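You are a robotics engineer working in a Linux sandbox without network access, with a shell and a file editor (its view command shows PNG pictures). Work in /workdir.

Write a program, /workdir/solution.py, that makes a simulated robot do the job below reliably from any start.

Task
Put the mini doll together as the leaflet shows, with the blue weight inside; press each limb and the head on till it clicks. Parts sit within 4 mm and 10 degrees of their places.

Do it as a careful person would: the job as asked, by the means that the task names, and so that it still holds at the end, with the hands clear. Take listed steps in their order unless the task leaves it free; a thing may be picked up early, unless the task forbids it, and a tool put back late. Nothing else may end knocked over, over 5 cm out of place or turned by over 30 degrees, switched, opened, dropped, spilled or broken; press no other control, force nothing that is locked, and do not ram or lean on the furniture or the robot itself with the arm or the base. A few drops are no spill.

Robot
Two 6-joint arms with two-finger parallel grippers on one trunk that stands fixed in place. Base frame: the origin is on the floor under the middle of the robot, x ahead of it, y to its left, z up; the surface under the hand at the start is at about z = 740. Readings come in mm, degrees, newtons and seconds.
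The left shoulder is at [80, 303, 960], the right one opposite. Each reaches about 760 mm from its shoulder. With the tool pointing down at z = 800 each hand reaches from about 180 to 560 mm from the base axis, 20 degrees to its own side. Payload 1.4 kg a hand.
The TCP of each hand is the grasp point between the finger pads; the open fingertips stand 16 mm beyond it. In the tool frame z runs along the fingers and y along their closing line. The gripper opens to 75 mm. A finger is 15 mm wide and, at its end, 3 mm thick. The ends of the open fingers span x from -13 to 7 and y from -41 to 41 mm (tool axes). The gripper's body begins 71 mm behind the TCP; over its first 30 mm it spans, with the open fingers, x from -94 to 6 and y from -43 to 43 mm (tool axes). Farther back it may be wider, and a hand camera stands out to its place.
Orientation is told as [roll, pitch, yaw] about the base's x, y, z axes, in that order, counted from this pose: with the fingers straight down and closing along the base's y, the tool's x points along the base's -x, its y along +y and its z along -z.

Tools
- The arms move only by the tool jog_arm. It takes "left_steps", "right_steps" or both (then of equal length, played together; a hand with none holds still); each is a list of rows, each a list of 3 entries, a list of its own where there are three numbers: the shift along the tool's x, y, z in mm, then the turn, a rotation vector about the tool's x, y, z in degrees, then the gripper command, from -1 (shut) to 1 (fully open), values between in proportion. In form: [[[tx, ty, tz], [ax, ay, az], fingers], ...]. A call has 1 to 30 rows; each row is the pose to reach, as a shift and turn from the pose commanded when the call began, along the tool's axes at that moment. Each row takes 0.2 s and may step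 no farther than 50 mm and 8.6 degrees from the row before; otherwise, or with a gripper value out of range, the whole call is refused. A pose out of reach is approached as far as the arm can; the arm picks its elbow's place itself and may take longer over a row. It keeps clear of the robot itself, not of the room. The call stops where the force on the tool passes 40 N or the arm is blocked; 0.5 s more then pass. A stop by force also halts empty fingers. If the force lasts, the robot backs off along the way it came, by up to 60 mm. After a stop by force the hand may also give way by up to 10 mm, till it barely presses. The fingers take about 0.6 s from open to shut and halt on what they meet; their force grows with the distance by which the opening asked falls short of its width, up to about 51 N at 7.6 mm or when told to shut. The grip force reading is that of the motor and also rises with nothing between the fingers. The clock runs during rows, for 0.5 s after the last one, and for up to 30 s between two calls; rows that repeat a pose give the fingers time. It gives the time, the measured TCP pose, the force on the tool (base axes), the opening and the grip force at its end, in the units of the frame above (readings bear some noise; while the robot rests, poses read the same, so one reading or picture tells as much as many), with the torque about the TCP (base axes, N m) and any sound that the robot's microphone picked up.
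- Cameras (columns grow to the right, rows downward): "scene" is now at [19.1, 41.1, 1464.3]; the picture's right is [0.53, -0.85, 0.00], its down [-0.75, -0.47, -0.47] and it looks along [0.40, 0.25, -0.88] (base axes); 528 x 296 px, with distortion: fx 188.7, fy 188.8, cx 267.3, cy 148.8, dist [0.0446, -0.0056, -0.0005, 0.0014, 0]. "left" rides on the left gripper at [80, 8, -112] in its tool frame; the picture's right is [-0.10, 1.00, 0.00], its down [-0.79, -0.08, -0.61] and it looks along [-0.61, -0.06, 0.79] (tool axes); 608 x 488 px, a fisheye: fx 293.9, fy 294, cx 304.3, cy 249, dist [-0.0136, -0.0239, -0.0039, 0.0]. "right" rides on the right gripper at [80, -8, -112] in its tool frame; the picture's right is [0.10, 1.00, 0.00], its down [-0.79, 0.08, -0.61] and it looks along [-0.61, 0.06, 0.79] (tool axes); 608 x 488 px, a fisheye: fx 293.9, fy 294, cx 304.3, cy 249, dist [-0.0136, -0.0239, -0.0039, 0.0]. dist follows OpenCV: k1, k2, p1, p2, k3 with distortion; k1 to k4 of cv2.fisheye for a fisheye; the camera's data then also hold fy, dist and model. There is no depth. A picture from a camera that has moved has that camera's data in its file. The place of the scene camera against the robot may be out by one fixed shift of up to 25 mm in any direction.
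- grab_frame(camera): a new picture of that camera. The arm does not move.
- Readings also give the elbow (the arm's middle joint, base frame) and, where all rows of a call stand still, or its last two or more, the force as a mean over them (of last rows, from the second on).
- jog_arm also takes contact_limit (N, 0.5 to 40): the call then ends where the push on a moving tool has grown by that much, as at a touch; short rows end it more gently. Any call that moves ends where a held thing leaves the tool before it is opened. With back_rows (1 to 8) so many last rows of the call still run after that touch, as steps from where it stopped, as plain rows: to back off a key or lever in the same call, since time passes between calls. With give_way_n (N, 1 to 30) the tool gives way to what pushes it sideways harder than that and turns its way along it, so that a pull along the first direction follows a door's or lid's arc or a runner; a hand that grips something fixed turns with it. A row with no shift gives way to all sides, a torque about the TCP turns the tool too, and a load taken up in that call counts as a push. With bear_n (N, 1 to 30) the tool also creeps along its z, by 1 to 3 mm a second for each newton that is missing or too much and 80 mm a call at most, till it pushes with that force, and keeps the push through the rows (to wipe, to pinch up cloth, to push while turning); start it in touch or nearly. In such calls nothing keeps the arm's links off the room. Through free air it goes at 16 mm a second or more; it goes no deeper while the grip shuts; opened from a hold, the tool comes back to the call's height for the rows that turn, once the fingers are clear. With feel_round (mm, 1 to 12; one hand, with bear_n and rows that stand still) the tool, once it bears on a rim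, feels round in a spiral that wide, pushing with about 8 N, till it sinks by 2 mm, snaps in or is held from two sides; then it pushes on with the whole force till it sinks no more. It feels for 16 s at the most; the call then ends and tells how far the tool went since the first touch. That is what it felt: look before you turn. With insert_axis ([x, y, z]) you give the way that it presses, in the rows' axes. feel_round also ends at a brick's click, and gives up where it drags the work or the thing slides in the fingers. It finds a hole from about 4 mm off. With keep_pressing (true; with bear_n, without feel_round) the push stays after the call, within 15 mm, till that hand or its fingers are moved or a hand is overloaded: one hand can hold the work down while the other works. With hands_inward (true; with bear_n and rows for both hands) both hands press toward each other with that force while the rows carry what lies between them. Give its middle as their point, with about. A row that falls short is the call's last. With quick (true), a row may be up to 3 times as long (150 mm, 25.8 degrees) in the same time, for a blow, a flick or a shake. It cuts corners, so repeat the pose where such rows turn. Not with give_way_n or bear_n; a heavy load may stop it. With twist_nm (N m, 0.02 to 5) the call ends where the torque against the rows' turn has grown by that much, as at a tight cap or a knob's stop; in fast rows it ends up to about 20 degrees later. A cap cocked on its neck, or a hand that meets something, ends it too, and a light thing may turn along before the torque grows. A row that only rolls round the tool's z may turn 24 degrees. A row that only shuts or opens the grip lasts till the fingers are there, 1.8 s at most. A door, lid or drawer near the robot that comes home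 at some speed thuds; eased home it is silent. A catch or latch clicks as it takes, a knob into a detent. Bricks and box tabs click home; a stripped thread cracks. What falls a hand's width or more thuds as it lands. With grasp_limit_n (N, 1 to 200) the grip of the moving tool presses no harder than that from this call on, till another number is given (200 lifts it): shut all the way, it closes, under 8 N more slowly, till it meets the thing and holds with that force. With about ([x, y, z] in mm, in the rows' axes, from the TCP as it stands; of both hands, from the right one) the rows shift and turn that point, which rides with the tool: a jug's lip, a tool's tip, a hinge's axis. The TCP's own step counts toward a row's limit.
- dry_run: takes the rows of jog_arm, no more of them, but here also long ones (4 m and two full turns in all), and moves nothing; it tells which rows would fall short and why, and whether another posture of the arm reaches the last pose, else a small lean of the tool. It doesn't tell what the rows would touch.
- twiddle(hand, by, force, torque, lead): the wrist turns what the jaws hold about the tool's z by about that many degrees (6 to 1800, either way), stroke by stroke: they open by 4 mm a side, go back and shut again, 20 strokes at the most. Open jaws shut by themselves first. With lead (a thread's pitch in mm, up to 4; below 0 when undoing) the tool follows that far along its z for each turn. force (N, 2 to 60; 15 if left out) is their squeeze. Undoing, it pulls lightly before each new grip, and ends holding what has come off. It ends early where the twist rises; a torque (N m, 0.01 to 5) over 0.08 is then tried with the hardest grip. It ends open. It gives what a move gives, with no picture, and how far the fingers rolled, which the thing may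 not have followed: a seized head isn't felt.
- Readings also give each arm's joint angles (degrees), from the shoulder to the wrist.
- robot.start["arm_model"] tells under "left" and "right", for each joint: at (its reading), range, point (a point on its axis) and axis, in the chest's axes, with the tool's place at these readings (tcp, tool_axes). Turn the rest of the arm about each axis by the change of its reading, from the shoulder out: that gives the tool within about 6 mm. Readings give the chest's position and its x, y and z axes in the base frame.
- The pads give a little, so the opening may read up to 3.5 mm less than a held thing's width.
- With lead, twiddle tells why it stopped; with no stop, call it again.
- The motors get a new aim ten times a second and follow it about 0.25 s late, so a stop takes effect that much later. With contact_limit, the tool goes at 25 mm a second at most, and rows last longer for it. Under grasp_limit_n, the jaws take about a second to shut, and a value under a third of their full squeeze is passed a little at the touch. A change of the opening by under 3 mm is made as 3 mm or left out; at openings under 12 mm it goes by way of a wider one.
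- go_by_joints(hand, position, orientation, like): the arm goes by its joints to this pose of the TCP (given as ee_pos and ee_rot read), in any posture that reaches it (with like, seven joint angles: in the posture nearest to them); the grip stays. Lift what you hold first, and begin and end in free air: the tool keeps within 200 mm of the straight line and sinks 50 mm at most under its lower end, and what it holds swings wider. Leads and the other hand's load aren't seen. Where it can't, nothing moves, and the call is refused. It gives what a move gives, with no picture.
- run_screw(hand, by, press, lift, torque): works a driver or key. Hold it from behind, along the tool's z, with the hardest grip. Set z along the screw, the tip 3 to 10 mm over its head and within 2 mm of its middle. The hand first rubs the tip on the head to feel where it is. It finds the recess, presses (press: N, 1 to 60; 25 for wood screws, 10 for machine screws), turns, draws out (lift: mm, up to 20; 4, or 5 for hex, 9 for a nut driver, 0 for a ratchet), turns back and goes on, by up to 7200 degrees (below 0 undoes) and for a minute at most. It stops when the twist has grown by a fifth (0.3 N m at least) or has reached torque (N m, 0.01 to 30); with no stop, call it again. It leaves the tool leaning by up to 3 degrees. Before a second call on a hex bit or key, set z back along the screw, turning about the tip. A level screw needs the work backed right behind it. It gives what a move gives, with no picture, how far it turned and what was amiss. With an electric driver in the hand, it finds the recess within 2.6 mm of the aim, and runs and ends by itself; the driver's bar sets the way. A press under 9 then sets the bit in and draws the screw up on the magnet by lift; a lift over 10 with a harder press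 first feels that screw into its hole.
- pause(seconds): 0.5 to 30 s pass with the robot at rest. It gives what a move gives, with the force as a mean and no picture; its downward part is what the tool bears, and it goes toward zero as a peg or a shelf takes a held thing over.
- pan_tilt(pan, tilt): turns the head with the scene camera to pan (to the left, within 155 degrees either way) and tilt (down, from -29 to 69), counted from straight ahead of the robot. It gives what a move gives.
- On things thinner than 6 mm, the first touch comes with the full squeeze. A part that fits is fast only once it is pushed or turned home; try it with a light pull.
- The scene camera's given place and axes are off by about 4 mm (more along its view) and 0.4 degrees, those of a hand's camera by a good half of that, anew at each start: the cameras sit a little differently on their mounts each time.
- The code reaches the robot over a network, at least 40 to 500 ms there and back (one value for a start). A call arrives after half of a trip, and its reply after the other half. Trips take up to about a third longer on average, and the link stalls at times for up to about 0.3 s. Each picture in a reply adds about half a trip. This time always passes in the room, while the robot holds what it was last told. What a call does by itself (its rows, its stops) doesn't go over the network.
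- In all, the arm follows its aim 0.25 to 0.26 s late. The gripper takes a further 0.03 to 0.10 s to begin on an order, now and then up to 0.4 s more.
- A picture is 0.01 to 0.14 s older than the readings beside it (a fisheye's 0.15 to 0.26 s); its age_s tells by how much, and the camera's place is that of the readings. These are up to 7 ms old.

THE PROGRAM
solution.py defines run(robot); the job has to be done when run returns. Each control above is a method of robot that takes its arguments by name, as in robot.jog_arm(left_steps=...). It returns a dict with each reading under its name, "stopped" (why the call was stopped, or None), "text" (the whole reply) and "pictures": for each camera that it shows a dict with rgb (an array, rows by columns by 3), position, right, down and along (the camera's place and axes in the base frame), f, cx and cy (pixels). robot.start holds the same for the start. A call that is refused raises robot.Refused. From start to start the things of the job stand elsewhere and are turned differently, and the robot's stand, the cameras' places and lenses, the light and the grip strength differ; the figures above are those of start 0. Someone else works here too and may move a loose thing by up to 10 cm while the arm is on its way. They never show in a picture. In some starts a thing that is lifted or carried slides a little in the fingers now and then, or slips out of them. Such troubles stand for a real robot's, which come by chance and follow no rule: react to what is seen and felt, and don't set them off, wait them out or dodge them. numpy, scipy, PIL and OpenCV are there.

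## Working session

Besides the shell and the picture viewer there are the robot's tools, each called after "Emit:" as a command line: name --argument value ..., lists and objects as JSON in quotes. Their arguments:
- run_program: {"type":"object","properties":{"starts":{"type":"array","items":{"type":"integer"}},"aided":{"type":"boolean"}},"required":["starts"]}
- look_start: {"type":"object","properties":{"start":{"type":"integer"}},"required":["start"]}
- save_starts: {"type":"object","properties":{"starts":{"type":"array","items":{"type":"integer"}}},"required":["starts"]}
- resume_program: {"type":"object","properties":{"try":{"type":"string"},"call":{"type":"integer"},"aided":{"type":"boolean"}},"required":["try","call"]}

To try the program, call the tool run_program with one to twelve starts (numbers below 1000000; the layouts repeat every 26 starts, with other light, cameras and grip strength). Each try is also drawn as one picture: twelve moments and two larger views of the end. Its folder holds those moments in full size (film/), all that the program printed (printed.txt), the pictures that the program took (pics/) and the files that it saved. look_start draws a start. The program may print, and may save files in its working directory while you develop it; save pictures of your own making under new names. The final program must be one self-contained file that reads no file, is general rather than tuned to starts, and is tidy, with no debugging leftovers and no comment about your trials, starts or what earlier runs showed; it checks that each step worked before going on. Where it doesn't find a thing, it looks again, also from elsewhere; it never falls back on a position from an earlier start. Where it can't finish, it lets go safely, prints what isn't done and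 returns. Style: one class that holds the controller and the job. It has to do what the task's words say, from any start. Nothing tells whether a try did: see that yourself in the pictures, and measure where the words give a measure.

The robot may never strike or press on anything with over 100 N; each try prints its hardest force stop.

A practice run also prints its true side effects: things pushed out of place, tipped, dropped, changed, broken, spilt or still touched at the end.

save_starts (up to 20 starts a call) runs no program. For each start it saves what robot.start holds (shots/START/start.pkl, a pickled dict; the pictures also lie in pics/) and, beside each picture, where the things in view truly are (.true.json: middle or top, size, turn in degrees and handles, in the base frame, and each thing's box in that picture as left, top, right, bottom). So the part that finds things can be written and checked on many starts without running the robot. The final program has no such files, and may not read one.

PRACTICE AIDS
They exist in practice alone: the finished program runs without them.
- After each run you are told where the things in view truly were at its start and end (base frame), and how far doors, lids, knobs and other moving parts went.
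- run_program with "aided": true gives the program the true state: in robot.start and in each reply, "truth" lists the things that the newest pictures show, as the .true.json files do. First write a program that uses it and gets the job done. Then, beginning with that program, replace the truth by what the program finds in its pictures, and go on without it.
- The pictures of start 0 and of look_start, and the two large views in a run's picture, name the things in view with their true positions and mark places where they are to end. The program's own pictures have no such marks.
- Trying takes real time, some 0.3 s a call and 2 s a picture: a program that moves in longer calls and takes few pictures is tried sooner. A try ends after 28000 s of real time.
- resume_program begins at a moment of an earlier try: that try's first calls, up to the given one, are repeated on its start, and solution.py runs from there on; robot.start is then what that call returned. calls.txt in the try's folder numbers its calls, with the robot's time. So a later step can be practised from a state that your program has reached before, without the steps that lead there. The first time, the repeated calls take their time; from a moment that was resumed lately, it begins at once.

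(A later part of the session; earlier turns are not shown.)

```bash
cd /workdir; cat src/d_plan.py src/k_core.py
```

```text
# ------------------------------------------------------ room, grasps and jobs

MAP_CORNER, MAP_CELL = np.array([-100.0, -900.0]), 10.0
MAP = np.dstack([np.moveaxis(np.indices((120, 180)), 0, 2) * MAP_CELL + MAP_CORNER, np.full((120, 180), TABLE)])
TALL = TABLE + 275      # whatever stands on the table and is no part is taken to reach so high


def map_room(shots, balls):
    """From pictures with their cameras' poses: distances to the edge of the bare table and to tall things."""
    votes = np.zeros((2,) + MAP.shape[:2])
    for camera, view in shots:
        points, things = apply(inverse(camera), MAP), moved_balls(inverse(camera), balls)
        uv = project(view, points)
        hidden = (norm(things[:, :3]) ** 2 - (unit(points) @ things[:, :3].T) ** 2 < (things[:, 3] + 10) ** 2).any(-1)
        hidden |= (box_gap(camera[:3, 3] + (MAP - camera[:3, 3]) * (1 - 110 / (camera[2, 3] - TABLE)), STAND) < 20)
        weight = in_picture(view, uv, 4) * ~hidden * (1 - sample(view.dark, uv)) * (400 / norm(points)) ** 3
        votes += weight * (np.array([sample(view.ground, uv), sample(view.green, uv)]) - 0.5)
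    under = (norm(MAP[..., None, :2] - balls[:, :2]) < balls[:, 3] + 25).any(-1)
    flat, bare = (ndimage.binary_closing((v > 0.02) | under, iterations=2) for v in votes)
    flat = ndimage.binary_opening(flat, iterations=2)
    top = np.zeros(flat.shape, np.uint8)
    if flat.any():
        cv2.fillConvexPoly(top, cv2.convexHull(np.argwhere(flat)[:, ::-1].astype(np.int32)), 1)
    tall = ndimage.binary_opening((top > 0) & ~flat & (votes[0] < 0), iterations=4)
    tall = ndimage.binary_dilation(tall, iterations=8, mask=~flat)
    tall[-1, -1] = True
    return Record(edge=ndimage.distance_transform_edt(bare) * MAP_CELL - 5, flat=flat,
                  tall=ndimage.distance_transform_edt(~tall) * MAP_CELL - 5)


def on_map(field, points):
    index = np.moveaxis((points[..., :2] - MAP_CORNER) / MAP_CELL, -1, 0)
    return ndimage.map_coordinates(field, index.reshape(2, -1), order=1, mode="nearest").reshape(index.shape[1:])


def box_gap(points, box):
    return norm(np.maximum(np.maximum(box[0] - points, points - box[1]), 0))


def ball_gaps(balls, others, from_above=False):
    """Least gap between each set of balls and each of the others; from above, also on the way down."""
    balls, others = balls.astype(np.float32), others.astype(np.float32)
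    x, y, z = (balls[..., k, None] - others[:, k] for k in range(3))
    z = np.maximum(z, 0) if from_above else z
    return (np.sqrt(x * x + y * y + z * z) - balls[..., 3:]).min(-2) - others[:, 3]


def arm_gaps(balls, others, from_above=False):
    """Least gap between the balls of two hands with their arms, which the robot keeps farther apart."""
    balls, others = (b + (0, 0, 0, 20) * (b[..., 3:] > 40) for b in (balls, others))
    return ball_gaps(balls, others, from_above).min(-1)


TILTS = np.r_[-32:41:8, 44:65:4, 72]
# For each kind: the opening, the point of the tool that takes it, how near the fingertips may come to
# the table, and lines through it that can be pinched (point, direction, whether it can be pressed on so).
HOLDS = {
    "torso": (OPEN, (-2, 0, 0), 3, [((0, 0, z), (0, 0, 1), True) for z in (44, 52, 60)]),
    "head": (OPEN, (0, 0, 6), 3, [((1, 0, 38), (0, 0, 1), True)]),
    "weight": (48, (1, 0, 9), 3, [((0, 0, 73), (0, 0, 1), True), ((0, 0, 42), (0, 0, 1), False)]),
    "soother": (32, (2, 0, 10), 4.5, [((0, 0, 10), (0, 0, 1), True)]),
    "leg": (50, (1, 0, 9), 3, [((44, 0, -2.4), (1, 0, 0), True), ((51, 0, -3.2), (1, 0, 0), True),
                               ((18, 0, 0), (1, 0, 0), False), ((63, 0, -4.5), (1, 0, 0), False)]),
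    **{name + " arm": (42, (1, 0, 9), 3, [((x, 0, 0), (1, 0, 0), True) for x in (12, 15)] + [
        ((x, -y * s, 0.8), (0.2, -0.98 * s, 0), False) for x, y in ((33, 20), (36, 36))]) for name, s in SIDE.items()}}
SETTLES = {"torso": 15, "head": 15, "weight": 6, "soother": 50, "leg": 45, "left arm": 84, "right arm": 84}


def grasps_of(kind, model, lying):
    """Tool poses, in its own frame, that take a part which lies so on the table; their costs; which are firm.

    For the sake of reach there are also makeshift grasps, askew or with the very tips.
    """
    opening, pinch, floor, lines = HOLDS[kind]
    tools, cost, firm = [], [], []
    for point, direction, is_firm in lines:
        direction = lying[:3, :3] @ direction
        if abs(direction[2]) < 0.7 and kind != "head":
            headings, skews = azimuth(direction) + np.array([0, 180]), (0, -15, 15)
        elif kind in ROUND + ("head",):
            headings, skews = azimuth(lying[:3, 0]) + np.arange(0, 360, 15), (0,)
        else:
            headings, skews = azimuth(lying[:3, 1 if kind == "torso" else 2]) + np.array([0, 180]), (0, -12, 12, 90)
        for skew in skews:
            for tips in (0, 3.5):
                makeshift = (abs(skew) > 12) + (tips > 0)
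                tilts = np.repeat(TILTS[TILTS > (30 if tips else -90)], len(headings))
                tools.append(tool_pose(apply(lying, point) + 0.5 * tips * UP, tilts, np.resize(headings + skew, len(tilts)))
                             @ shift(-np.array(pinch) - tips * UP))
                cost.append(0.3 * ((tilts - 24) / 40) ** 2 + 0.4 * makeshift + 0.15 * (not is_firm))
                firm.append(np.full(len(tilts), is_firm and not makeshift))
    tools, balls = np.concatenate(tools), hand_balls(opening)
    heights = apply(tools, balls[:, :3])[..., 2] - balls[:, 3] - TABLE
    lift = np.maximum(floor - heights[:, :FINGERS].min(1), 0)
    tools = inverse(lying) @ raised(tools, lift)
    free = (heights[:, FINGERS:].min(1) + lift > 4.5) & (ball_gaps(moved_balls(tools, balls), model.balls).min(1) > 1.5)
    return Record(tools=tools[free], cost=np.concatenate(cost)[free], firm=np.concatenate(firm)[free])


def landings_of(kind, hull, grasps, lying):
    """For each grasp: the best pose of the tool for setting the part down, in the frame of the settled part, and its cost.

    Where the usual way is out of the hand's reach, the part is tipped so that it settles by itself,
    or else left in a way from which it can be taken anew.
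    """
    rest, balls = REST[kind], hand_balls(HOLDS[kind][0])
    ways = np.concatenate([np.broadcast_to(np.array([rest, lying])[:, None], (2,) + grasps.shape),
                           tool_pose((0, 0, 0), np.arange(-56, 73, 4), 0)[:, None] @ inverse(grasps)])
    turned = ways @ inverse(rest)
    ways = turn(2, -np.arctan2(turned[..., 1, 0] - turned[..., 0, 1], turned[..., 0, 0] + turned[..., 1, 1]) / RAD) @ ways
    ways[..., :2, 3] = (apply(rest, hull.mean(0)) - ways[..., :3, :3] @ hull.mean(0))[..., :2]
    ways[..., 2, 3] = -(ways[..., 2, :3] @ hull[::3].T).min(-1)
    ways[0] = rest
    tipped = np.arccos(np.clip(turned[..., 2, 2], -1, 1)) / RAD
    cost = np.where(tipped < SETTLES[kind], 0.3 + tipped / 25, 7 + tipped / 90)
    cost[(ways[..., 2, 0] > 0.997) & (kind == "leg")] = 3
    cost[0], cost[1] = 0, np.minimum(cost[1], 6)
    tools = ways @ grasps
    heights = tools[..., 2, :3] @ balls[:, :3].T + tools[..., 2, 3:] - balls[:, 3]
    cost[(heights[..., :FINGERS].min(-1) < 1) | (heights[..., FINGERS:].min(-1) < 4) | (tools[..., 2, 2] > -0.25)] = np.inf
    cost += 2 * np.clip(np.abs(tools[..., 2, 1]) - 0.2, 0, 1)
    return inverse(rest) @ tools[cost.argmin(0), np.arange(len(grasps))], cost.min(0)


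def tilt_of(tools):
    """How far the fingers lean from straight down; above 0 where the camera is underneath."""
    return np.arctan2(-tools[..., 2, 0], -tools[..., 2, 2]) / RAD


SPINS = turn(2, np.arange(0, 360, 15))
NECK = 95.3
RUN_UP = 24
MOUTH = shift(35.6, 0, 17.9) @ turn(1, 90)
ON_NECK = shift(0, 0, 88.0)


def lane_of(job, tools):
    """Tool poses at the seat and at the start of the way in, as far as that isn't just above."""
    return shift(np.outer(np.unique([0, max(job.entry + RUN_UP - 70 * job.out[2], 0)]), job.out))[:, None] @ tools


def list_jobs():
    """The leaflet's steps. Seats are in the torso's frame, and out is the way by which a part leaves its seat.

    Samples are typical tool poses and holds those of the hand that steadies the torso; tilts are the
    least and the best for the hand that brings the part.
    """
    def above(z):
        return tool_pose((0, 0, z), np.array([[8], [32]]), np.arange(0, 360, 60)).reshape(-1, 4, 4)

    def limb(kind, seat, side, rank, point, tilts):
        holds = tool_pose(np.array([(0, 0, z) for z in (44, 52, 60)])[:, None, None], np.array([[56], [62]]),
                          side * np.array([79, 85, 90, 96])).reshape(-1, 4, 4) @ shift(2, 0, -5)
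        return Record(kind=kind, rank=rank, seats=seat[None], out=seat[:3, 0], entry=7.1, tilts=tilts, holds=holds,
                      samples=seat @ tool_pose(point, np.array([44, 48]), 180))

    jobs = [Record(kind="weight", rank=0, seats=raised(SPINS, 24), out=UP, entry=NECK - 24, tilts=(-20, 16), holds=None,
                   samples=above(125))]
    jobs += [limb("leg", HIP[s], s, 1, (53, 0, 5.5), (42, 56)) for s in (1, -1)]
    jobs += [limb(name + " arm", SHOULDER[s], s, 2, (20, 0, 7), (42, 50)) for name, s in SIDE.items()]
    jobs += [Record(kind="head", rank=3, seats=ON_NECK[None], out=UP, entry=7.3, tilts=(-20, 16), holds=None,
                    samples=above(135)),
             Record(kind="soother", rank=4, seats=ON_NECK @ MOUTH @ SPINS, out=np.array([1.0, 0, 0]), entry=0,
                    tilts=(-90, 60), holds=None, samples=tool_pose((52, 0, 114), 66, np.array([160, 180, 200])))]
    return jobs


# ------------------------------------------------------------------- the job

KINDS = ("torso", "head", "weight", "leg", "leg", "left arm", "right arm", "soother")
STATES = 36 + 6 * len(KINDS)
SLACK = np.array([1.3] * 3 + [0.35] * 3)       # what joint offsets leave unexplained of a hand's pose
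PLAY = np.array([0.3] * 3 + [0.9] * 3)         # of the joints, as their load changes
HOVER = 85                  # height from which a hand comes down on its work
RELEASE = 11                # the weight is let go so far above its seat
MOVE_COST = {"leg": 2.5, "torso": 1.5}      # against 1 for moving any other part
SURVEY = [(210, 510, 10, 55), (340, 300, 8, 0), (340, 90, 14, -25), (450, 60, 28, -20), (460, 300, 20, 0)]
SCATTER = np.array([0.08, 0.15, 0.25, 0.25, 0.12, 0.1])    # of a joint's rest after a small move
JOINT_SETS = [np.flatnonzero(k >> np.arange(6) & 1) for k in range(1, 64)]


class Setback(Exception):
    """A step did not go as planned and has to be planned anew."""


class DollMaker:
    """Keeps one Kalman estimate of the arms' errors and the parts' poses, and works by it."""

    def __init__(self, robot):
        self.robot = robot
        self.models = build_models()
        self.covariance = np.zeros((STATES, STATES))
        self.parts = [Record(kind=kind, model=self.models[kind], slot=slice(36 + 6 * i, 42 + 6 * i), pose=None,
                             parent=None, fit=None, last_seen=None, told_from=np.inf, firm=True, moves=0, index=i) for i, kind in enumerate(KINDS)]
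        self.torso, self.head, self.weight = self.parts[:3]
        self.soother = self.parts[-1]
        self.hands = [Record(name=name, slot=slice(18 * i, 18 * i + 18), q=None, offsets=np.zeros(6),
                             slack=np.eye(4), asked=OPEN, bias=np.zeros(6), band=DEAD_BAND.copy(),
                             table=None, adrift=True, parked=False, wide=OPEN, way_out=None, index=i) for i, name in enumerate(SIDE)]
        self.jobs, self.done, self.shots, self.site, self.depth, self.clicked = list_jobs(), [], [], None, 0, False
        self.random, self.setbacks, self.shaken = np.random.default_rng(0), 0, False
        self.room = map_room([], np.zeros((0, 4)))
        self.note(robot.start)
        for hand in self.hands:
            hand.command = forward(hand.name, hand.q)
            hand.mount = inverse(hand.command) @ camera_pose(robot.start["pictures"][hand.name])
            self.covariance[hand.slot, hand.slot] = np.diag(
                np.r_[0.9, 0.5, 0.5, 4, 2.8, 2.8, SLACK, [1.6] * 3, [0.25] * 3] ** 2)

    def other(self, hand):
        return self.hands[1 - hand.index]

    def held(self, hand):
        return next((part for part in self.parts if part.parent is hand), None)

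    # -------------------------------------------------------------- estimate

    def note(self, reply):
        """Takes in the readings of a reply; the farther an arm went, the less is known of its slack."""
        for hand in self.hands:
            if hand.name + "_ee_pos" not in reply:
                continue
            roll, pitch, yaw = reply[hand.name + "_ee_rot"]
            q = backward(hand.name, shift(reply[hand.name + "_ee_pos"])
                         @ turn(2, yaw) @ turn(1, pitch) @ turn(0, roll) @ DOWN)
            if hand.q is not None:
                kept = np.exp(-norm(q - hand.q) / 120)
                k = np.arange(6, 12) + hand.slot.start
                hand.slack = pose_of(kept * twist_of(hand.slack))
                self.covariance[k] *= kept
                self.covariance[:, k] *= kept
                self.covariance[k, k] += (1 - kept ** 2) * SLACK ** 2
            hand.q = q
            hand.opening = reply[hand.name + "_grip_width"]
            hand.force = np.array(reply[hand.name + "_contact_force"])
        self.clicked |= "snap" in reply.get("text", "") or "click" in reply.get("text", "")
        return reply

    def locate(self, thing, camera=False):
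        """Pose of a hand, its camera or a part, and how it moves with the estimate."""
        if thing is None:
            return np.eye(4), np.zeros((6, STATES))
        if hasattr(thing, "kind"):
            pose, moves = self.locate(thing.parent)
            pose = pose @ thing.pose
            moves[:, thing.slot] += adjoint(pose)
            return pose, moves
        tool, moves = self.where(thing), np.zeros((6, STATES))
        pose = tool @ thing.mount if camera else tool
        moves[:, thing.slot] = np.hstack([self.axes(thing), adjoint(tool), adjoint(pose) * camera])
        moves[:3, thing.slot.start + 3] += LEVER
        return pose, moves

    def base(self, hand):
        return shift(LEVER * hand.offsets[3])

    def axes(self, hand):
        return adjoint(self.base(hand)) @ joint_twists(hand.name, hand.q + hand.offsets)

    def tool_at(self, hand, q):
        """Where the tool truly is at these readings."""
        return self.base(hand) @ forward(hand.name, q + hand.offsets) @ hand.slack

    def joints_for(self, hand, tool):
        """The readings at which the tool truly has this pose."""
        return backward(hand.name, inverse(self.base(hand)) @ tool @ inverse(hand.slack)) - hand.offsets

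    def where(self, thing):
        if thing is None:
            return np.eye(4)
        if hasattr(thing, "kind"):
            return self.where(thing.parent) @ thing.pose
        return self.tool_at(thing, thing.q)

    def update(self, moves, information, gradient):
< truncated lines 278-385 >
...rse(self.camera(view.hand))
        family = self.family(part)
        return Record(parts=[(p.model, to_camera @ self.where(p)) for p in self.known() if p not in family],
                      riders=[(p.model, self.within(p, part)) for p in family[1:]],
                      hulls=[planes @ inverse(to_camera @ self.where(hand)) for hand in self.hands
                             for planes in hand_hulls(hand.opening)])

    def expectation(self, view, part):
        """Pose of the part in the camera frame; how its twist about its middle moves with the estimate, and spreads."""
        (camera, camera_moves), (pose, moves) = self.locate(view.hand, camera=True), self.locate(part)
        pose = inverse(camera) @ pose
        middle = apply(pose, part.model.middle)
        moves = adjoint(inverse(camera @ shift(middle))) @ (moves - camera_moves)
        spread = moves @ self.covariance @ moves.T + np.diag([0.3] * 3 + [0.5] * 3) ** 2
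        turning = np.trace(spread[3:, 3:]) * (0.6 * part.model.radius * RAD) ** 2
        return Record(pose=pose, middle=middle, moves=moves, spread=spread,
                      wobble=np.sqrt(np.trace(spread[:3, :3]) + turning))

    def match(self, view, part, expected, needed):
        """Best fit of the part around where it is expected; several starts where that is unsure."""
        reach = np.clip(1.5 * expected.wobble * FOCAL / norm(expected.middle), 5, 30)
        reaches = [r for r in (30, 20, 13, 8, 5, 3, 2, 2) if r <= reach]
        around = self.surroundings(view, part)
        random = np.random.default_rng(0)
        best = None
        for k in range(int(reach / 5 + needed * (2 + min(expected.wobble, 25)))):
            start = about(expected.middle, random.multivariate_normal(np.zeros(6), expected.spread) * (k > 0))
            fit = fit_part(view, part.model, expected.pose, expected.spread, around, start @ expected.pose,
                           reaches[-6:] if k % 2 else reaches)
            fit.merit = fit.match * min(1, fit.shown / 40) - 0.004 * fit.oddness
            if best is None or fit.merit > best.merit:
                best = fit
            if best.match > 0.85 - 0.01 * k and best.shown > 50 and best.oddness < 20:
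                break
        best.good = best.match > 0.55 and best.matched > min(25, part.model.radius) and best.oddness < 45
        return best

    def absorb(self, view, part, fit):
        """Updates the estimate with a fit, allowing for what is wrong in models and lenses."""
        expected = self.expectation(view, part)
        middle = apply(fit.pose, part.model.middle)
        doubt = np.diag([0.1] * 3 + [0.3] * 3) ** 2
        doubt[:3, :3] += 0.004 ** 2 * np.outer(middle, middle)
        damping = np.linalg.inv(np.eye(6) + fit.information @ doubt)
        information, away = damping @ fit.information, twist_about(middle, expected.pose @ inverse(fit.pose))
        away += self.update(expected.moves, information, damping @ fit.gradient + information @ away)
        part.pose = inverse(self.where(part.parent)) @ self.camera(view.hand) @ about(middle, away) @ fit.pose

    def bare(self, view, part, expected):
        """Whether the picture shows the table where the part should be."""
        points = apply(expected.pose, part.model.cloud[:200])
        uv = project(view, points)
        shows = in_picture(view, uv) & (cast_on_hulls(self.surroundings(view, part).hulls, unit(points)) > norm(points))
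        return expected.wobble < 8 and (shows * sample(view.ground, uv)).mean() > 0.6

    def track(self, view, wanted, wobble):
        """Refines the known parts in the picture, nearest first; forgets a loose one that has left its place."""
        eye = self.camera(view.hand)[:3, 3]
        for part in sorted(self.known(), key=lambda p: norm(self.where(p)[:3, 3] - eye) / p.model.radius):
            expected, needed = self.expectation(view, part), part in wanted
            shows = norm(expected.middle) < 520 and in_picture(view, project(view, expected.middle), 10)
            if part.fit is None and (needed or shows) and (part.parent or expected.wobble < wobble):
                part.fit = self.match(view, part, expected, needed)
                if part.fit.good:
                    self.absorb(view, part, part.fit)
                elif part.parent is None and self.bare(view, part, expected):
                    self.forget(part)

    def recognise(self, view, patch, colour, any_way):
        """Kind and fit of the part that a patch shows best."""
        camera, best = self.camera(view.hand), Record(merit=0.0)
        for kind in {part.kind for part in self.parts if part.parent is None and part.model.colour == colour}:
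            part = min((p for p in self.parts if p.kind == kind and p.parent is None), key=lambda p: p.pose is not None)
            fallen = part.pose is None and (any_way or part.last_seen is not None)
            around, model = self.surroundings(view, part), self.whole_model(part)
            around.parts = []
            ways = ways_to_lie(kind, model, fallen)
            fit = identify(view, camera, model, ways, patch, around, 4 if fallen or any_way or part.index < 2 else 1)
            fit.kind, fit.good = kind, True
            best = fit if fit.merit > best.merit else best
        return best

    def discover(self, view, any_way):
        """Tells what the patches are that no well-known part explains."""
        sought = []
        for part in self.parts:
            if part.parent is None and part.pose is None:
                sought.append(part)
            elif part.parent is None:
                expected = self.expectation(view, part)
                doubtful = not part.fit.good if part.fit else expected.wobble >= 12
                if part in (self.torso, self.head) and part.fit and part.told_from > 250:
                    doubtful |= norm(expected.middle) < 1.1 * part.told_from
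                if doubtful and in_picture(view, project(view, expected.middle), 10):
                    sought.append(part)
        if not sought:
            return
        taken = np.zeros(view.ground.shape, np.uint8)
        for part in self.known():
            if self.root(part) not in sought:
                points = apply(self.expectation(view, part).pose, part.model.cloud[:1200])
                for uv, depth in zip(project(view, points).astype(int).tolist(), norm(points)):
                    cv2.circle(taken, uv, int(1.5 + 500 / depth), 1, -1)
        fits = [self.recognise(view, patch, colour, any_way) for colour in {part.model.colour for part in sought}
                for patch in patches(view, colour, taken > 0)]
        for fit in sorted([fit for fit in fits if fit.merit > 0.76], key=lambda f: (f.kind == "leg", -f.merit)):
            choices = [(self.misfit(view, part, fit), part.index) for part in sought if part.kind == fit.kind]
            if choices and min(choices)[0] < np.inf:
                part = self.parts[min(choices)[1]]
                sought.remove(part)
                self.accept(view, part, fit, anew=min(choices)[0] >= 30)

    def misfit(self, view, part, fit):
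        """How ill a newly seen thing fits the part: under 30 it is the part at its place."""
        if part.pose is None:
            return 1000.0
        expected = self.expectation(view, part)
        if part.kind in ROUND:
            fit.pose = fit.pose @ turn(2, azimuth((inverse(fit.pose) @ expected.pose)[:3, 0]))
        away = twist_about(expected.middle, fit.pose @ inverse(expected.pose))
        spread = expected.spread + np.diag([2.0] * 3 + [5.0] * 3) ** 2
        spread[:3, :3] += 0.04 ** 2 * np.outer(expected.middle, expected.middle)
        odd = away @ np.linalg.solve(spread, away)
        if odd < 30:
            return odd
        if norm(away[:3]) > 140 or (part.fit and part.fit.good and part.fit.match > fit.match):
            return np.inf
        return 30 + norm(away[:3]) * (1 + 30 * (part.kind == "leg"))

    def accept(self, view, part, fit, anew):
        """Takes a recognised thing into the estimate."""
        if anew:
            self.assume(part, None, self.camera(view.hand) @ fit.pose, 60, 5 if part.kind in ROUND else 25)
        if anew or not (part.fit and part.fit.good):
            self.absorb(view, part, fit)
        if anew:
            self.put_on_table(part)
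            self.shaken |= part is self.torso
        distance = norm(apply(fit.pose, part.model.middle))
        part.fit, part.told_from = fit, distance if anew else min(distance, part.told_from)

    def look(self, hand, *wanted, any_way=False):
        """Takes a picture and takes in every part in it; tells whether the wanted parts were seen."""
        view = hand.view = self.snapshot(hand)
        for part in self.parts:
            part.fit = None
        self.track(view, wanted, 12)
        self.discover(view, any_way)
        self.track(view, wanted, np.inf)
        return all(part.fit and part.fit.good for part in wanted)

    # ---------------------------------------------------------------- moving

    def play(self, plans, **options):
        """Commands rows of joint angles, given as (hand, rows); False where the robot stopped by itself."""
        count = max(len(rows) for _, rows in plans)
        paths = [np.clip(np.vstack([backward(hand.name, hand.command), rows] + [rows[-1:]] * (count - len(rows))),
                         JOINT_LOW + 0.5, JOINT_HIGH - 0.5) for hand, rows in plans]
        while True:
            poses = [forward(hand.name, path) for (hand, _), path in zip(plans, paths)]
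            steps = np.array([[twist_of(m) for m in inverse(p[:-1]) @ p[1:]] for p in poses])
            long = np.flatnonzero(((norm(steps[..., :3]) > 46) | (norm(steps[..., 3:]) > 8)).any(0))
            if not len(long):
                break
            paths = [np.insert(path, long + 1, (path[long] + path[long + 1]) / 2, 0) for path in paths]
        for first in range(1, len(paths[0]), 30):
            steps = {}
            for (hand, _), path in zip(plans, poses):
                twists = [twist_of(m) for m in inverse(hand.command) @ path[first:first + 30]]
                steps[hand.name + "_steps"] = [[t[:3].tolist(), t[3:].tolist(), float(2 * hand.asked / OPEN - 1)]
                                               for t in twists]
                hand.command = path[first:first + 30][-1]
            reply = self.note(self.robot.jog_arm(**steps, **options))
            if reply["stopped"] or "out of reach" in reply["text"]:
                for hand, _ in plans:
                    hand.command, hand.adrift = forward(hand.name, hand.q), True
                return False
        return True

    def follow(self, hand, path, learn=True, extra=0.0):
        """Moves along a path of readings, leading each joint by its friction; in free air, learns the lag."""
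        moving = np.diff(np.vstack([hand.q, path]), axis=0)
        way = np.where(np.abs(moving) > 0.01, np.sign(moving), 0)
        band = hand.band + [0, 0.5 * abs(np.sin(path[-1, 1] * RAD)), 0, 0, 0, 0]
        rows = path + hand.bias + way * (band + extra)
        done = self.play([(hand, np.vstack([rows, rows[-1:], rows[-1:]]))])
        if done and learn and hand.adrift:
            hand.command = forward(hand.name, backward(hand.name, hand.command) + 0.7 * (hand.q - path[-1]))
        elif done and learn:
            short = np.clip(path[-1] - hand.q, -0.5, 0.5) * np.abs(way[-1])
            hand.bias = np.clip(hand.bias + 0.15 * short, -0.6, 0.6)
            hand.band = np.clip(hand.band + 0.08 * way[-1] * short, 0.1, 1.0)
        return done

    def slide(self, hand, *goals, step=12.0, learn=True):
        """Moves the tool in straight lines through these poses."""
        poses = [self.where(hand)]
        for goal in goals:
            way = twist_of(inverse(poses[-1]) @ goal)
            poses += list(between(poses[-1], goal, int(max(norm(way[:3]), 3 * norm(way[3:])) / step) + 1))
        return self.follow(hand, self.joints_for(hand, np.array(poses[1:])), learn)

    def settle(self, hand, goal, within, point=(0, 0, 0), loose=None, tries=14):
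        """Nudges the tool till this point of it is within so much of the goal, less strictly along loose."""
        weights = np.diag([1, 1, 1, 0.35, 0.35, 0.35])
        if loose is not None:
            weights[:3, :3] -= 0.6 * np.outer(loose, loose)
        extra, last = np.zeros(6), np.zeros(6)
        for _ in range(tries):
            tool = self.where(hand)
            centre = apply(tool, point)
            miss = weights @ twist_about(centre, goal @ inverse(tool))
            if norm(miss) < within:
                return True
            moves = weights @ adjoint(shift(-centre)) @ self.axes(hand)
            scatter = (norm(moves.T) * SCATTER) ** 2
            best = np.inf
            for used in JOINT_SETS:
                trial = np.zeros(6)
                trial[used] = np.linalg.lstsq(moves[:, used], miss, rcond=1e-3)[0]
                cost = norm(miss - moves @ trial) ** 2 + 0.25 * scatter[used].sum()
                if cost < best:
                    best, step = cost, trial
            before, extra = hand.q, extra * (step * last > 0)
            if not self.follow(hand, before + step * np.array([[0.3], [0.7], [1]]), False, extra - 0.1):
                break
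            last = step
            extra = np.clip(extra + np.sign(step) * (before + step - hand.q), -0.2, 0.6)
        return False

    def anchor(self, hand, q):
        """Goes to these readings by joints, which also makes the commanded pose known exactly."""
        tool = forward(hand.name, q)
        r = tool @ DOWN
        angles = np.array([np.arctan2(r[2, 1], r[2, 2]), -np.arcsin(r[2, 0]), np.arctan2(r[1, 0], r[0, 0])]) / RAD
        try:
            self.note(self.robot.go_by_joints(hand=hand.name, position=tool[:3, 3].tolist(),
                                              orientation=angles.tolist(), like=np.insert(q, 2, 0).tolist()))
        except self.robot.Refused:
            return
        hand.command, hand.bias, hand.adrift = tool, np.zeros(6), False

    def set_grip(self, hand, opening, **options):
        hand.asked, hand.wide = opening, opening or hand.asked or hand.wide
        return self.play([(hand, np.array([backward(hand.name, hand.command)] * 4))], **options)

    def strain(self, hand, force, point):
        """By how much the command has to lead the joints for the soft arm to put this force on a point."""
        moves = adjoint(shift(-point)) @ self.axes(hand)
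        return moves[:3].T @ force / RAD / 1000 / STIFFNESS

    def slacken(self, hand, share):
        """A change of load shifts the play in the joints, which the readings don't show."""
        k = slice(hand.slot.start + 6, hand.slot.start + 12)
        play = adjoint(inverse(self.where(hand))) @ self.axes(hand) * PLAY
        self.covariance[k, k] += share ** 2 * (play @ play.T + np.diag(0.5 * SLACK) ** 2)
```

```bash
cd /workdir; sed -n 105,222p src/k_core.py
```

```text
            return np.eye(4)
        if hasattr(thing, "kind"):
            return self.where(thing.parent) @ thing.pose
        return self.tool_at(thing, thing.q)

    def update(self, moves, information, gradient):
        """Kalman step for a measure that depends on the estimate by moves; gives the measure's change."""
        cross = self.covariance @ moves.T
        gain = cross @ np.linalg.inv(np.eye(len(moves)) + information @ moves @ cross)
        step = -gain @ gradient
        self.covariance -= gain @ information @ cross.T
        self.covariance = (self.covariance + self.covariance.T) / 2
        for hand in self.hands:
            offsets, slack, mount = step[hand.slot].reshape(3, 6)
            hand.offsets = hand.offsets + offsets
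            hand.slack, hand.mount = hand.slack @ pose_of(slack), hand.mount @ pose_of(mount)
        for part in self.known():
            part.pose = part.pose @ pose_of(step[part.slot])
        return moves @ step

    def root(self, part):
        """The part on which this one sits, if any, that sits on no other."""
        return self.root(part.parent) if part.parent in self.parts else part

    def family(self, part):
        """The part and all that sits on it."""
        return [part] + [rider for p in self.parts if p.parent is part for rider in self.family(p)]

    def within(self, part, base):
        return np.eye(4) if part is base else self.within(part.parent, base) @ part.pose

    def known(self):
        return [part for part in self.parts if self.root(part).pose is not None]

    def whole_model(self, part):
        """The part's model with the looks and the bulk of all that sits on it."""
        members = [(p.model, self.within(p, part)) for p in self.family(part) if p is part or p is not self.weight]
        whole = Record(**vars(part.model))
        whole.cloud = np.vstack([apply(pose, m.cloud) for m, pose in members])
        whole.cloud_normal = np.vstack([m.cloud_normal @ pose[:3, :3].T for m, pose in members])
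        whole.cloud_colour = np.concatenate([m.cloud_colour for m, _ in members])
        whole.hull = np.vstack([apply(pose, m.hull) for m, pose in members])
        whole.balls = np.vstack([moved_balls(pose, m.balls) for m, pose in members])
        return whole

    def forget(self, part):
        part.last_seen, part.parent, part.pose = apply(self.where(part), part.model.middle), None, None

    def loosen(self, part, mm, degrees):
        """The part may have moved by about so much (numbers, or triples in its own axes).

        Between the fingers it moves mostly along the pads and round their closing line.
        """
        lever, spread = adjoint(shift(part.model.middle)), np.r_[np.broadcast_to(mm, 3), np.broadcast_to(degrees, 3)]
        if part.parent in self.hands:
            lever, spread = adjoint(inverse(part.pose) @ shift(HOLDS[part.kind][1])), spread * (1, 0.5, 1, 0.5, 1, 0.5)
        self.covariance[part.slot, part.slot] += lever @ np.diag(spread ** 2.0) @ lever.T

    def assume(self, part, parent, pose, mm, degrees):
        """Starts the estimate of a part anew."""
        part.parent, part.pose = parent, pose
        self.covariance[part.slot] = self.covariance[:, part.slot] = 0
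        self.loosen(part, mm, degrees)

    def hand_over(self, part, parent):
        """From now on the part rides with this hand or part, or with none."""
        (pose, moves), (base, base_moves) = self.locate(part), self.locate(parent)
        change = np.eye(STATES)
        change[part.slot] = adjoint(inverse(pose)) @ (moves - base_moves)
        self.covariance = change @ self.covariance @ change.T
        part.parent, part.pose = parent, inverse(base) @ pose

    def put_on_table(self, part):
        """Tells the estimate that the part rests on the table: in its usual way, or else on its lowest point."""
        for _ in range(2):
            pose, moves = self.locate(part)
            foot = pose @ inverse(REST[part.kind])
            spread = np.array([0.4, *[3.0 if part.kind[-3:] in ("leg", "arm") else 0.4] * 2])
            if foot[2, 2] < np.cos(22 * RAD):
                hull = apply(pose, self.whole_model(part).hull)
                foot, spread = shift(hull[hull[:, 2].argmin()]), np.array([1, np.inf, np.inf])
            misfit = np.array([foot[2, 3] - TABLE, -foot[1, 2] / RAD, foot[0, 2] / RAD])
            information = np.diag(1 / spread ** 2)
            self.update((adjoint(shift(-foot[:3, 3])) @ moves)[2:5], information, information @ misfit)

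    def put_in_fingers(self, hand, part):
        """Tells the estimate that the shut fingers have drawn the part into their middle and along their pads."""
        _, pinch, _, lines = HOLDS[part.kind]
        (tool, tool_moves), (pose, moves) = self.locate(hand), self.locate(part)
        point, direction, _ = min(lines, key=lambda line: norm(apply(pose, line[0]) - apply(tool, pinch)))
        point, direction, across = apply(pose, point), pose[:3, :3] @ direction, tool[:3, 1]
        self.loosen(part, 1 + 3 * np.abs(across @ pose[:3, :3]), 4)
        slope = np.array([[*across, 0, 0, 0], [0, 0, 0, *np.cross(direction, across)]])
        misfit = np.array([across @ (point - tool[:3, 3]), across @ direction / RAD])
        information = np.diag(1 / (np.array([0.5, 1]) + np.array([0.02, 0.06]) * hand.opening) ** 2)
        self.update(slope @ adjoint(shift(-point)) @ (moves - tool_moves), information, information @ misfit)

    # --------------------------------------------------------------- looking

    def snapshot(self, hand):
        picture = self.note(self.robot.grab_frame(camera=hand.name))["pictures"][hand.name]
        colour = table_colour(picture["rgb"])
        if colour is not None:
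            hand.table = colour if hand.table is None else 0.6 * hand.table + 0.4 * colour
        view = make_view(picture, hand.table if hand.table is not None else np.array([100, 120, 100.0]))
        view.hand = hand
        return view

    def camera(self, hand):
        return self.where(hand) @ hand.mount

    def surroundings(self, view, part):
        """The other parts and the hands in the frame of this view's camera, and what rides with the part."""
        to_camera = inverse(self.camera(view.hand))
        family = self.family(part)
        return Record(parts=[(p.model, to_camera @ self.where(p)) for p in self.known() if p not in family],
                      riders=[(p.model, self.within(p, part)) for p in family[1:]],
                      hulls=[planes @ inverse(to_camera @ self.where(hand)) for hand in self.hands
```

```bash
cd /workdir; cat src/l_room.py
```

```text
    # ------------------------------------------------------- keeping clear

    def refresh_map(self):
        """Draws the room anew from the survey's pictures, with what is known of the arms by now."""
        shots = [(self.tool_at(hand, q) @ hand.mount, view) for hand, q, view, _ in self.shots]
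        balls = [moved_balls(pose, part.model.balls) for part, pose in self.shots[-1][3]]
        self.room = map_room(shots, np.vstack(balls + [np.zeros((0, 4))]))

    def body(self, hand, tools, opening):
        """Balls of the hand and its arm at these tool poses."""
        arm = arm_balls(hand.name, self.joints_for(hand, tools) + hand.offsets) + np.r_[self.base(hand)[:3, 3], 0]
        return np.concatenate([moved_balls(tools, hand_balls(opening)), arm], -2)

    def gaps(self, balls, absent=()):
        """For sets of balls, a hand's first: what is left beyond safe margins to the room, and the gap to each part."""
        centres, radii = balls[..., :3], balls[..., 3]
        index = np.arange(balls.shape[-2])
        table = centres[..., 2] - radii - TABLE - np.select([index < FINGERS, index < HAND], [1, 4], -np.inf)
        tall = np.maximum(on_map(self.room.tall, centres), centres[..., 2] - TALL) - radii - 10
        mounts = np.hypot(centres[..., 0] - 60, np.abs(centres[..., 1]) - 300) - 70 - radii
        stand = np.minimum(box_gap(np.maximum(centres, STAND[0] * UP - 1000 * (1 - UP)), STAND) - radii - 6,
                           np.where(centres[..., 2] < 1000, mounts, np.inf))
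        room = np.minimum(np.minimum(table, tall), np.where(radii < 40, stand, np.inf)).min(-1)
        parts = np.full(room.shape + (len(self.parts),), np.inf)
        for part in self.known():
            if part not in absent:
                parts[..., part.index] = ball_gaps(balls, moved_balls(self.where(part), part.model.balls), True).min(-1)
        return room, parts

    def assess(self, hand, tools, opening, close=(), absent=(), margin=3):
        """Cost of having the hand at these poses, infinite where it can't be there, and which parts are in its way.

        The hand is meant to come near the close parts; the absent ones will be gone by then.
        """
        shape, tools = tools.shape[:-2], tools.reshape(-1, 4, 4)
        cost, blocked = np.full(len(tools), np.inf), np.zeros((len(tools), len(self.parts)), bool)
        spare = joint_margin(self.joints_for(hand, tools))
        usable = np.flatnonzero(spare > margin)
        usable = usable[joint_margin(self.joints_for(hand, raised(tools[usable], HOVER))) > 2]
        near = np.isin(np.arange(len(self.parts)), [part.index for part in close])
        for k in np.array_split(usable, len(usable) // 500 + 1):
            room, parts = self.gaps(self.body(hand, tools[k], opening), absent)
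            blocked[k] = (parts < 7) & ~near
            tight = np.clip(1 - parts / np.where(near, 6, 22), 0, 1) * ~blocked[k]
            cost[k] = 0.5 * np.clip(1 - spare[k] / 22, 0, 1) ** 2 + 0.4 * (tight ** 2).sum(1)
            cost[k[(room < 0) | (parts[:, near] < 1).any(1)]] = np.inf
        return cost.reshape(shape), blocked.reshape(shape + (len(self.parts),))

    def fits(self, hand, tools, opening, absent):
        """Whether the hand can go to these poses, with nothing to spare."""
        room, parts = self.gaps(self.body(hand, tools, opening), absent)
        return min(room.min() + 3, parts.min() + 1, joint_margin(self.joints_for(hand, tools)).min()) > 0

    def clearance(self, hand, path):
        """Least gap at each step of a path of readings, for the arm and what it holds."""
        tools, load, other = self.tool_at(hand, path), self.held(hand), self.other(hand)
        balls, floor = self.body(hand, tools, hand.opening if load else hand.asked), np.full(len(path), np.inf)
        if load:
            model = self.whole_model(load)
            balls = np.concatenate([balls, moved_balls(tools @ load.pose, model.balls)], 1)
            floor = apply(tools @ load.pose, model.hull)[..., 2].min(1) - TABLE
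        room, parts = self.gaps(balls, self.family(load) if load else ())
        arms = arm_gaps(balls, self.body(other, self.where(other), other.opening)) - 10
        return np.min([room, floor, arms, parts.min(1)], 0)

    def route(self, hand, goal):
        """A path of readings to the goal: up, across by joints, perhaps with the arm drawn in, and down."""
        start, best = self.where(hand), (-np.inf, None)
        ends = self.clearance(hand, self.joints_for(hand, np.array([start, goal])))
        shoulder = np.array([60, 300 * SIDE[hand.name], 1030])
        swings = azimuth(apply(np.array([start, goal]), -WRIST_TO_TCP) - shoulder)
        drawn_in = tool_pose(shoulder + apply(turn(2, swings), (250, 0, 0)), 8, swings)
        for via in ([], self.joints_for(hand, drawn_in), self.joints_for(hand, self.home(hand)[None])):
            for level in max(start[2, 3], goal[2, 3]) + np.array([-300, -60, 0, 30, 60, 100, 150, 210]):
                rises = []
                for pose in (start, goal):
                    rise = self.joints_for(hand, raised(pose, np.arange(0, max(level - pose[2, 3], 0) + 15, 15)))
                    rises.append(rise[:max(1, np.cumprod(joint_margin(rise) > 1).sum())])
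                corners = [rises[0][-1], *via, rises[1][-1]]
                across = np.vstack([np.linspace(a, b, int(np.abs(b - a).max() / 2) + 2)
                                    for a, b in zip(corners, corners[1:])])
                path = np.vstack([rises[0], across, rises[1][::-1]])
                gone, left = (norm(self.tool_at(hand, path)[:, :3, 3] - pose[:3, 3]) for pose in (start, goal))
                needed = np.minimum(22, np.minimum(ends[0] - 4 + 0.2 * gone, ends[1] - 4 + 0.2 * left))
                gaps = self.clearance(hand, path)
                spare = (gaps - needed).min() - 100 * (gaps.min() < min(ends.min(), 4) - 4)
                path = np.vstack([rises[0][2::2], across[::3], across[-1:], rises[1][::2][::-1]])
                if spare > 0:
                    return path
                best = max(best, (spare, path), key=lambda choice: choice[0])
        if best[0] < -100:
            raise Setback("no free way for the %s hand" % hand.name)
        return best[1]

    def travel(self, hand, goal):
        hand.parked = False
        self.check(hand, self.follow(hand, self.route(hand, goal)))
        if hand.adrift:
            self.anchor(hand, self.joints_for(hand, goal))

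    def check(self, hand, done):
        """After a move: has the hand kept what it held, and did it get there?"""
        load = self.held(hand)
        if load and hand.opening < 3:
            self.forget(load)
            raise Setback("the %s slipped out" % load.kind)
        if not done:
            raise Setback("the %s hand was stopped" % hand.name)

    def home(self, hand):
        side = SIDE[hand.name]
        return tool_pose((300, 390 * side, 1030), 8, 20 * side)

    def park(self, hand):
        if not hand.parked:
            self.travel(hand, self.home(hand))
            hand.parked = True

    def viewpoint(self, hand, points, distance, slope, avoid=None, opposite=None):
        """Cost and pose of the best free view of some points, from so far off and so many degrees from above.

        It keeps away from the balls to avoid, and looks across the line of sight that is given as opposite.
        """
        leans, headings, point = np.arange(-24, 65, 8), np.arange(0, 360, 10), points[0]
        offs = np.array([(80 - d * np.sin(a * RAD), y * d, d * np.cos(a * RAD) - 112)
                         for d in distance * np.array([1, 1.3, 1.8]) for a in (2, 16) for y in (-0.4, 0, 0.4)])
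        tools = (tool_pose(point, leans[:, None], headings).reshape(-1, 1, 4, 4) @ shift(-offs)).reshape(-1, 4, 4)
        uv = project(hand.view, apply(inverse(tools @ hand.mount), points))
        tools = tools[(in_picture(hand.view, uv, 35) & (uv[..., 1] < 225)).all(1)]
        spare = joint_margin(self.joints_for(hand, tools))
        tools = tools[spare > 5]
        sight = point - (tools @ hand.mount)[:, :3, 3]
        cost = ((np.arccos(-unit(sight)[:, 2]) / RAD - slope) / 30) ** 2 + 1.5 * (norm(sight) / distance - 1)
        cost += 0.3 * np.abs(apply(inverse(tools), point)[:, 1]) / distance + np.clip(1 - spare[spare > 5] / 20, 0, 1)
        if opposite is not None:
            cost += 2 * (unit(sight[:, :2]) @ unit(opposite[:2])) ** 2
        for k in np.array_split(np.argsort(cost), len(cost) // 200 + 1):
            balls = self.body(hand, tools[k], OPEN)
            room, parts = self.gaps(balls)
            free = (room > 8) & (parts.min(1) > 22)
            if avoid is not None:
                rays = point - sight[k, None] * np.linspace(0.15, 0.9, 14)[:, None]
                free &= arm_gaps(balls, avoid, True) > 40 + 8 * min(self.setbacks, 5)
                rays = np.dstack([rays, np.zeros(rays.shape[:2])])
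                free &= ball_gaps(rays, avoid).min(1) > 12
                free &= ball_gaps(rays, moved_balls(self.where(self.torso), self.whole_model(self.torso).balls)).min(1) > 4
            if free.any():
                return cost[k][free][0], tools[k][free][0]
        return np.inf, None

    # ---------------------------------------------------------------- finding

    def missing(self):
        return [part for part in self.parts if part.parent is None and part.pose is None]

    def survey(self):
        """Looks over the table from high up with both hands, and maps it."""
        for hand in self.hands:
            self.anchor(hand, hand.q)
            self.check(hand, self.slide(hand, raised(self.where(hand), max(1000 - self.where(hand)[2, 3], 1)), step=30))
        for hand in sorted(self.hands, key=lambda h: SIDE[h.name] * self.where(h)[1, 3]):
            self.park(hand)
        for hand in self.hands:
            side = SIDE[hand.name]
            for x, y, tilt, heading in SURVEY:
                self.travel(hand, tool_pose((x, y * side, 1030), tilt, heading * side))
                self.look(hand)
                self.shots.append((hand, hand.q, hand.view, []))
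            self.park(hand)
        self.shots[-1][3].extend((part, self.where(part)) for part in self.known())
        self.refresh_map()

    def visit(self, points, distance, slope, *wanted, any_way=False):
        """Looks at some points with the free hand that has the better view."""
        views = [self.viewpoint(hand, points, distance, slope) + (hand,) for hand in self.hands if not self.held(hand)]
        _, tool, hand = min(views, key=lambda view: view[0] + 0.3 * view[2].parked)
        if tool is None:
            return False
        self.park(self.other(hand))
        self.travel(hand, tool)
        return self.look(hand, *wanted, any_way=any_way)

    def search(self, *wanted):
        """Looks down on one spot of the table after another till these parts are found."""
        spots = MAP[4::16, 4::16][self.room.flat[4::16, 4::16]]
        spots = spots[np.minimum(*(norm(spots[:, :2] - (60, y)) for y in (300, -300))) < 760]
        for slope, any_way in ((15, False), (35, True)):
            lost = [part for part in wanted if part.pose is None]
            hints = [part.last_seen * (1, 1, 0) + (0, 0, TABLE) for part in lost if part.last_seen is not None]
            centre = np.mean(hints or [self.where(p)[:3, 3] for p in self.known()] or [(450, 0, TABLE)], 0)
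            for spot in hints + sorted(spots, key=lambda s: norm(s - centre))[:6 if hints and not any_way else 16]:
                self.visit(spot[None], 290, slope, any_way=any_way or bool(hints))
                if all(part.pose is not None for part in wanted):
                    return True
        return False
```

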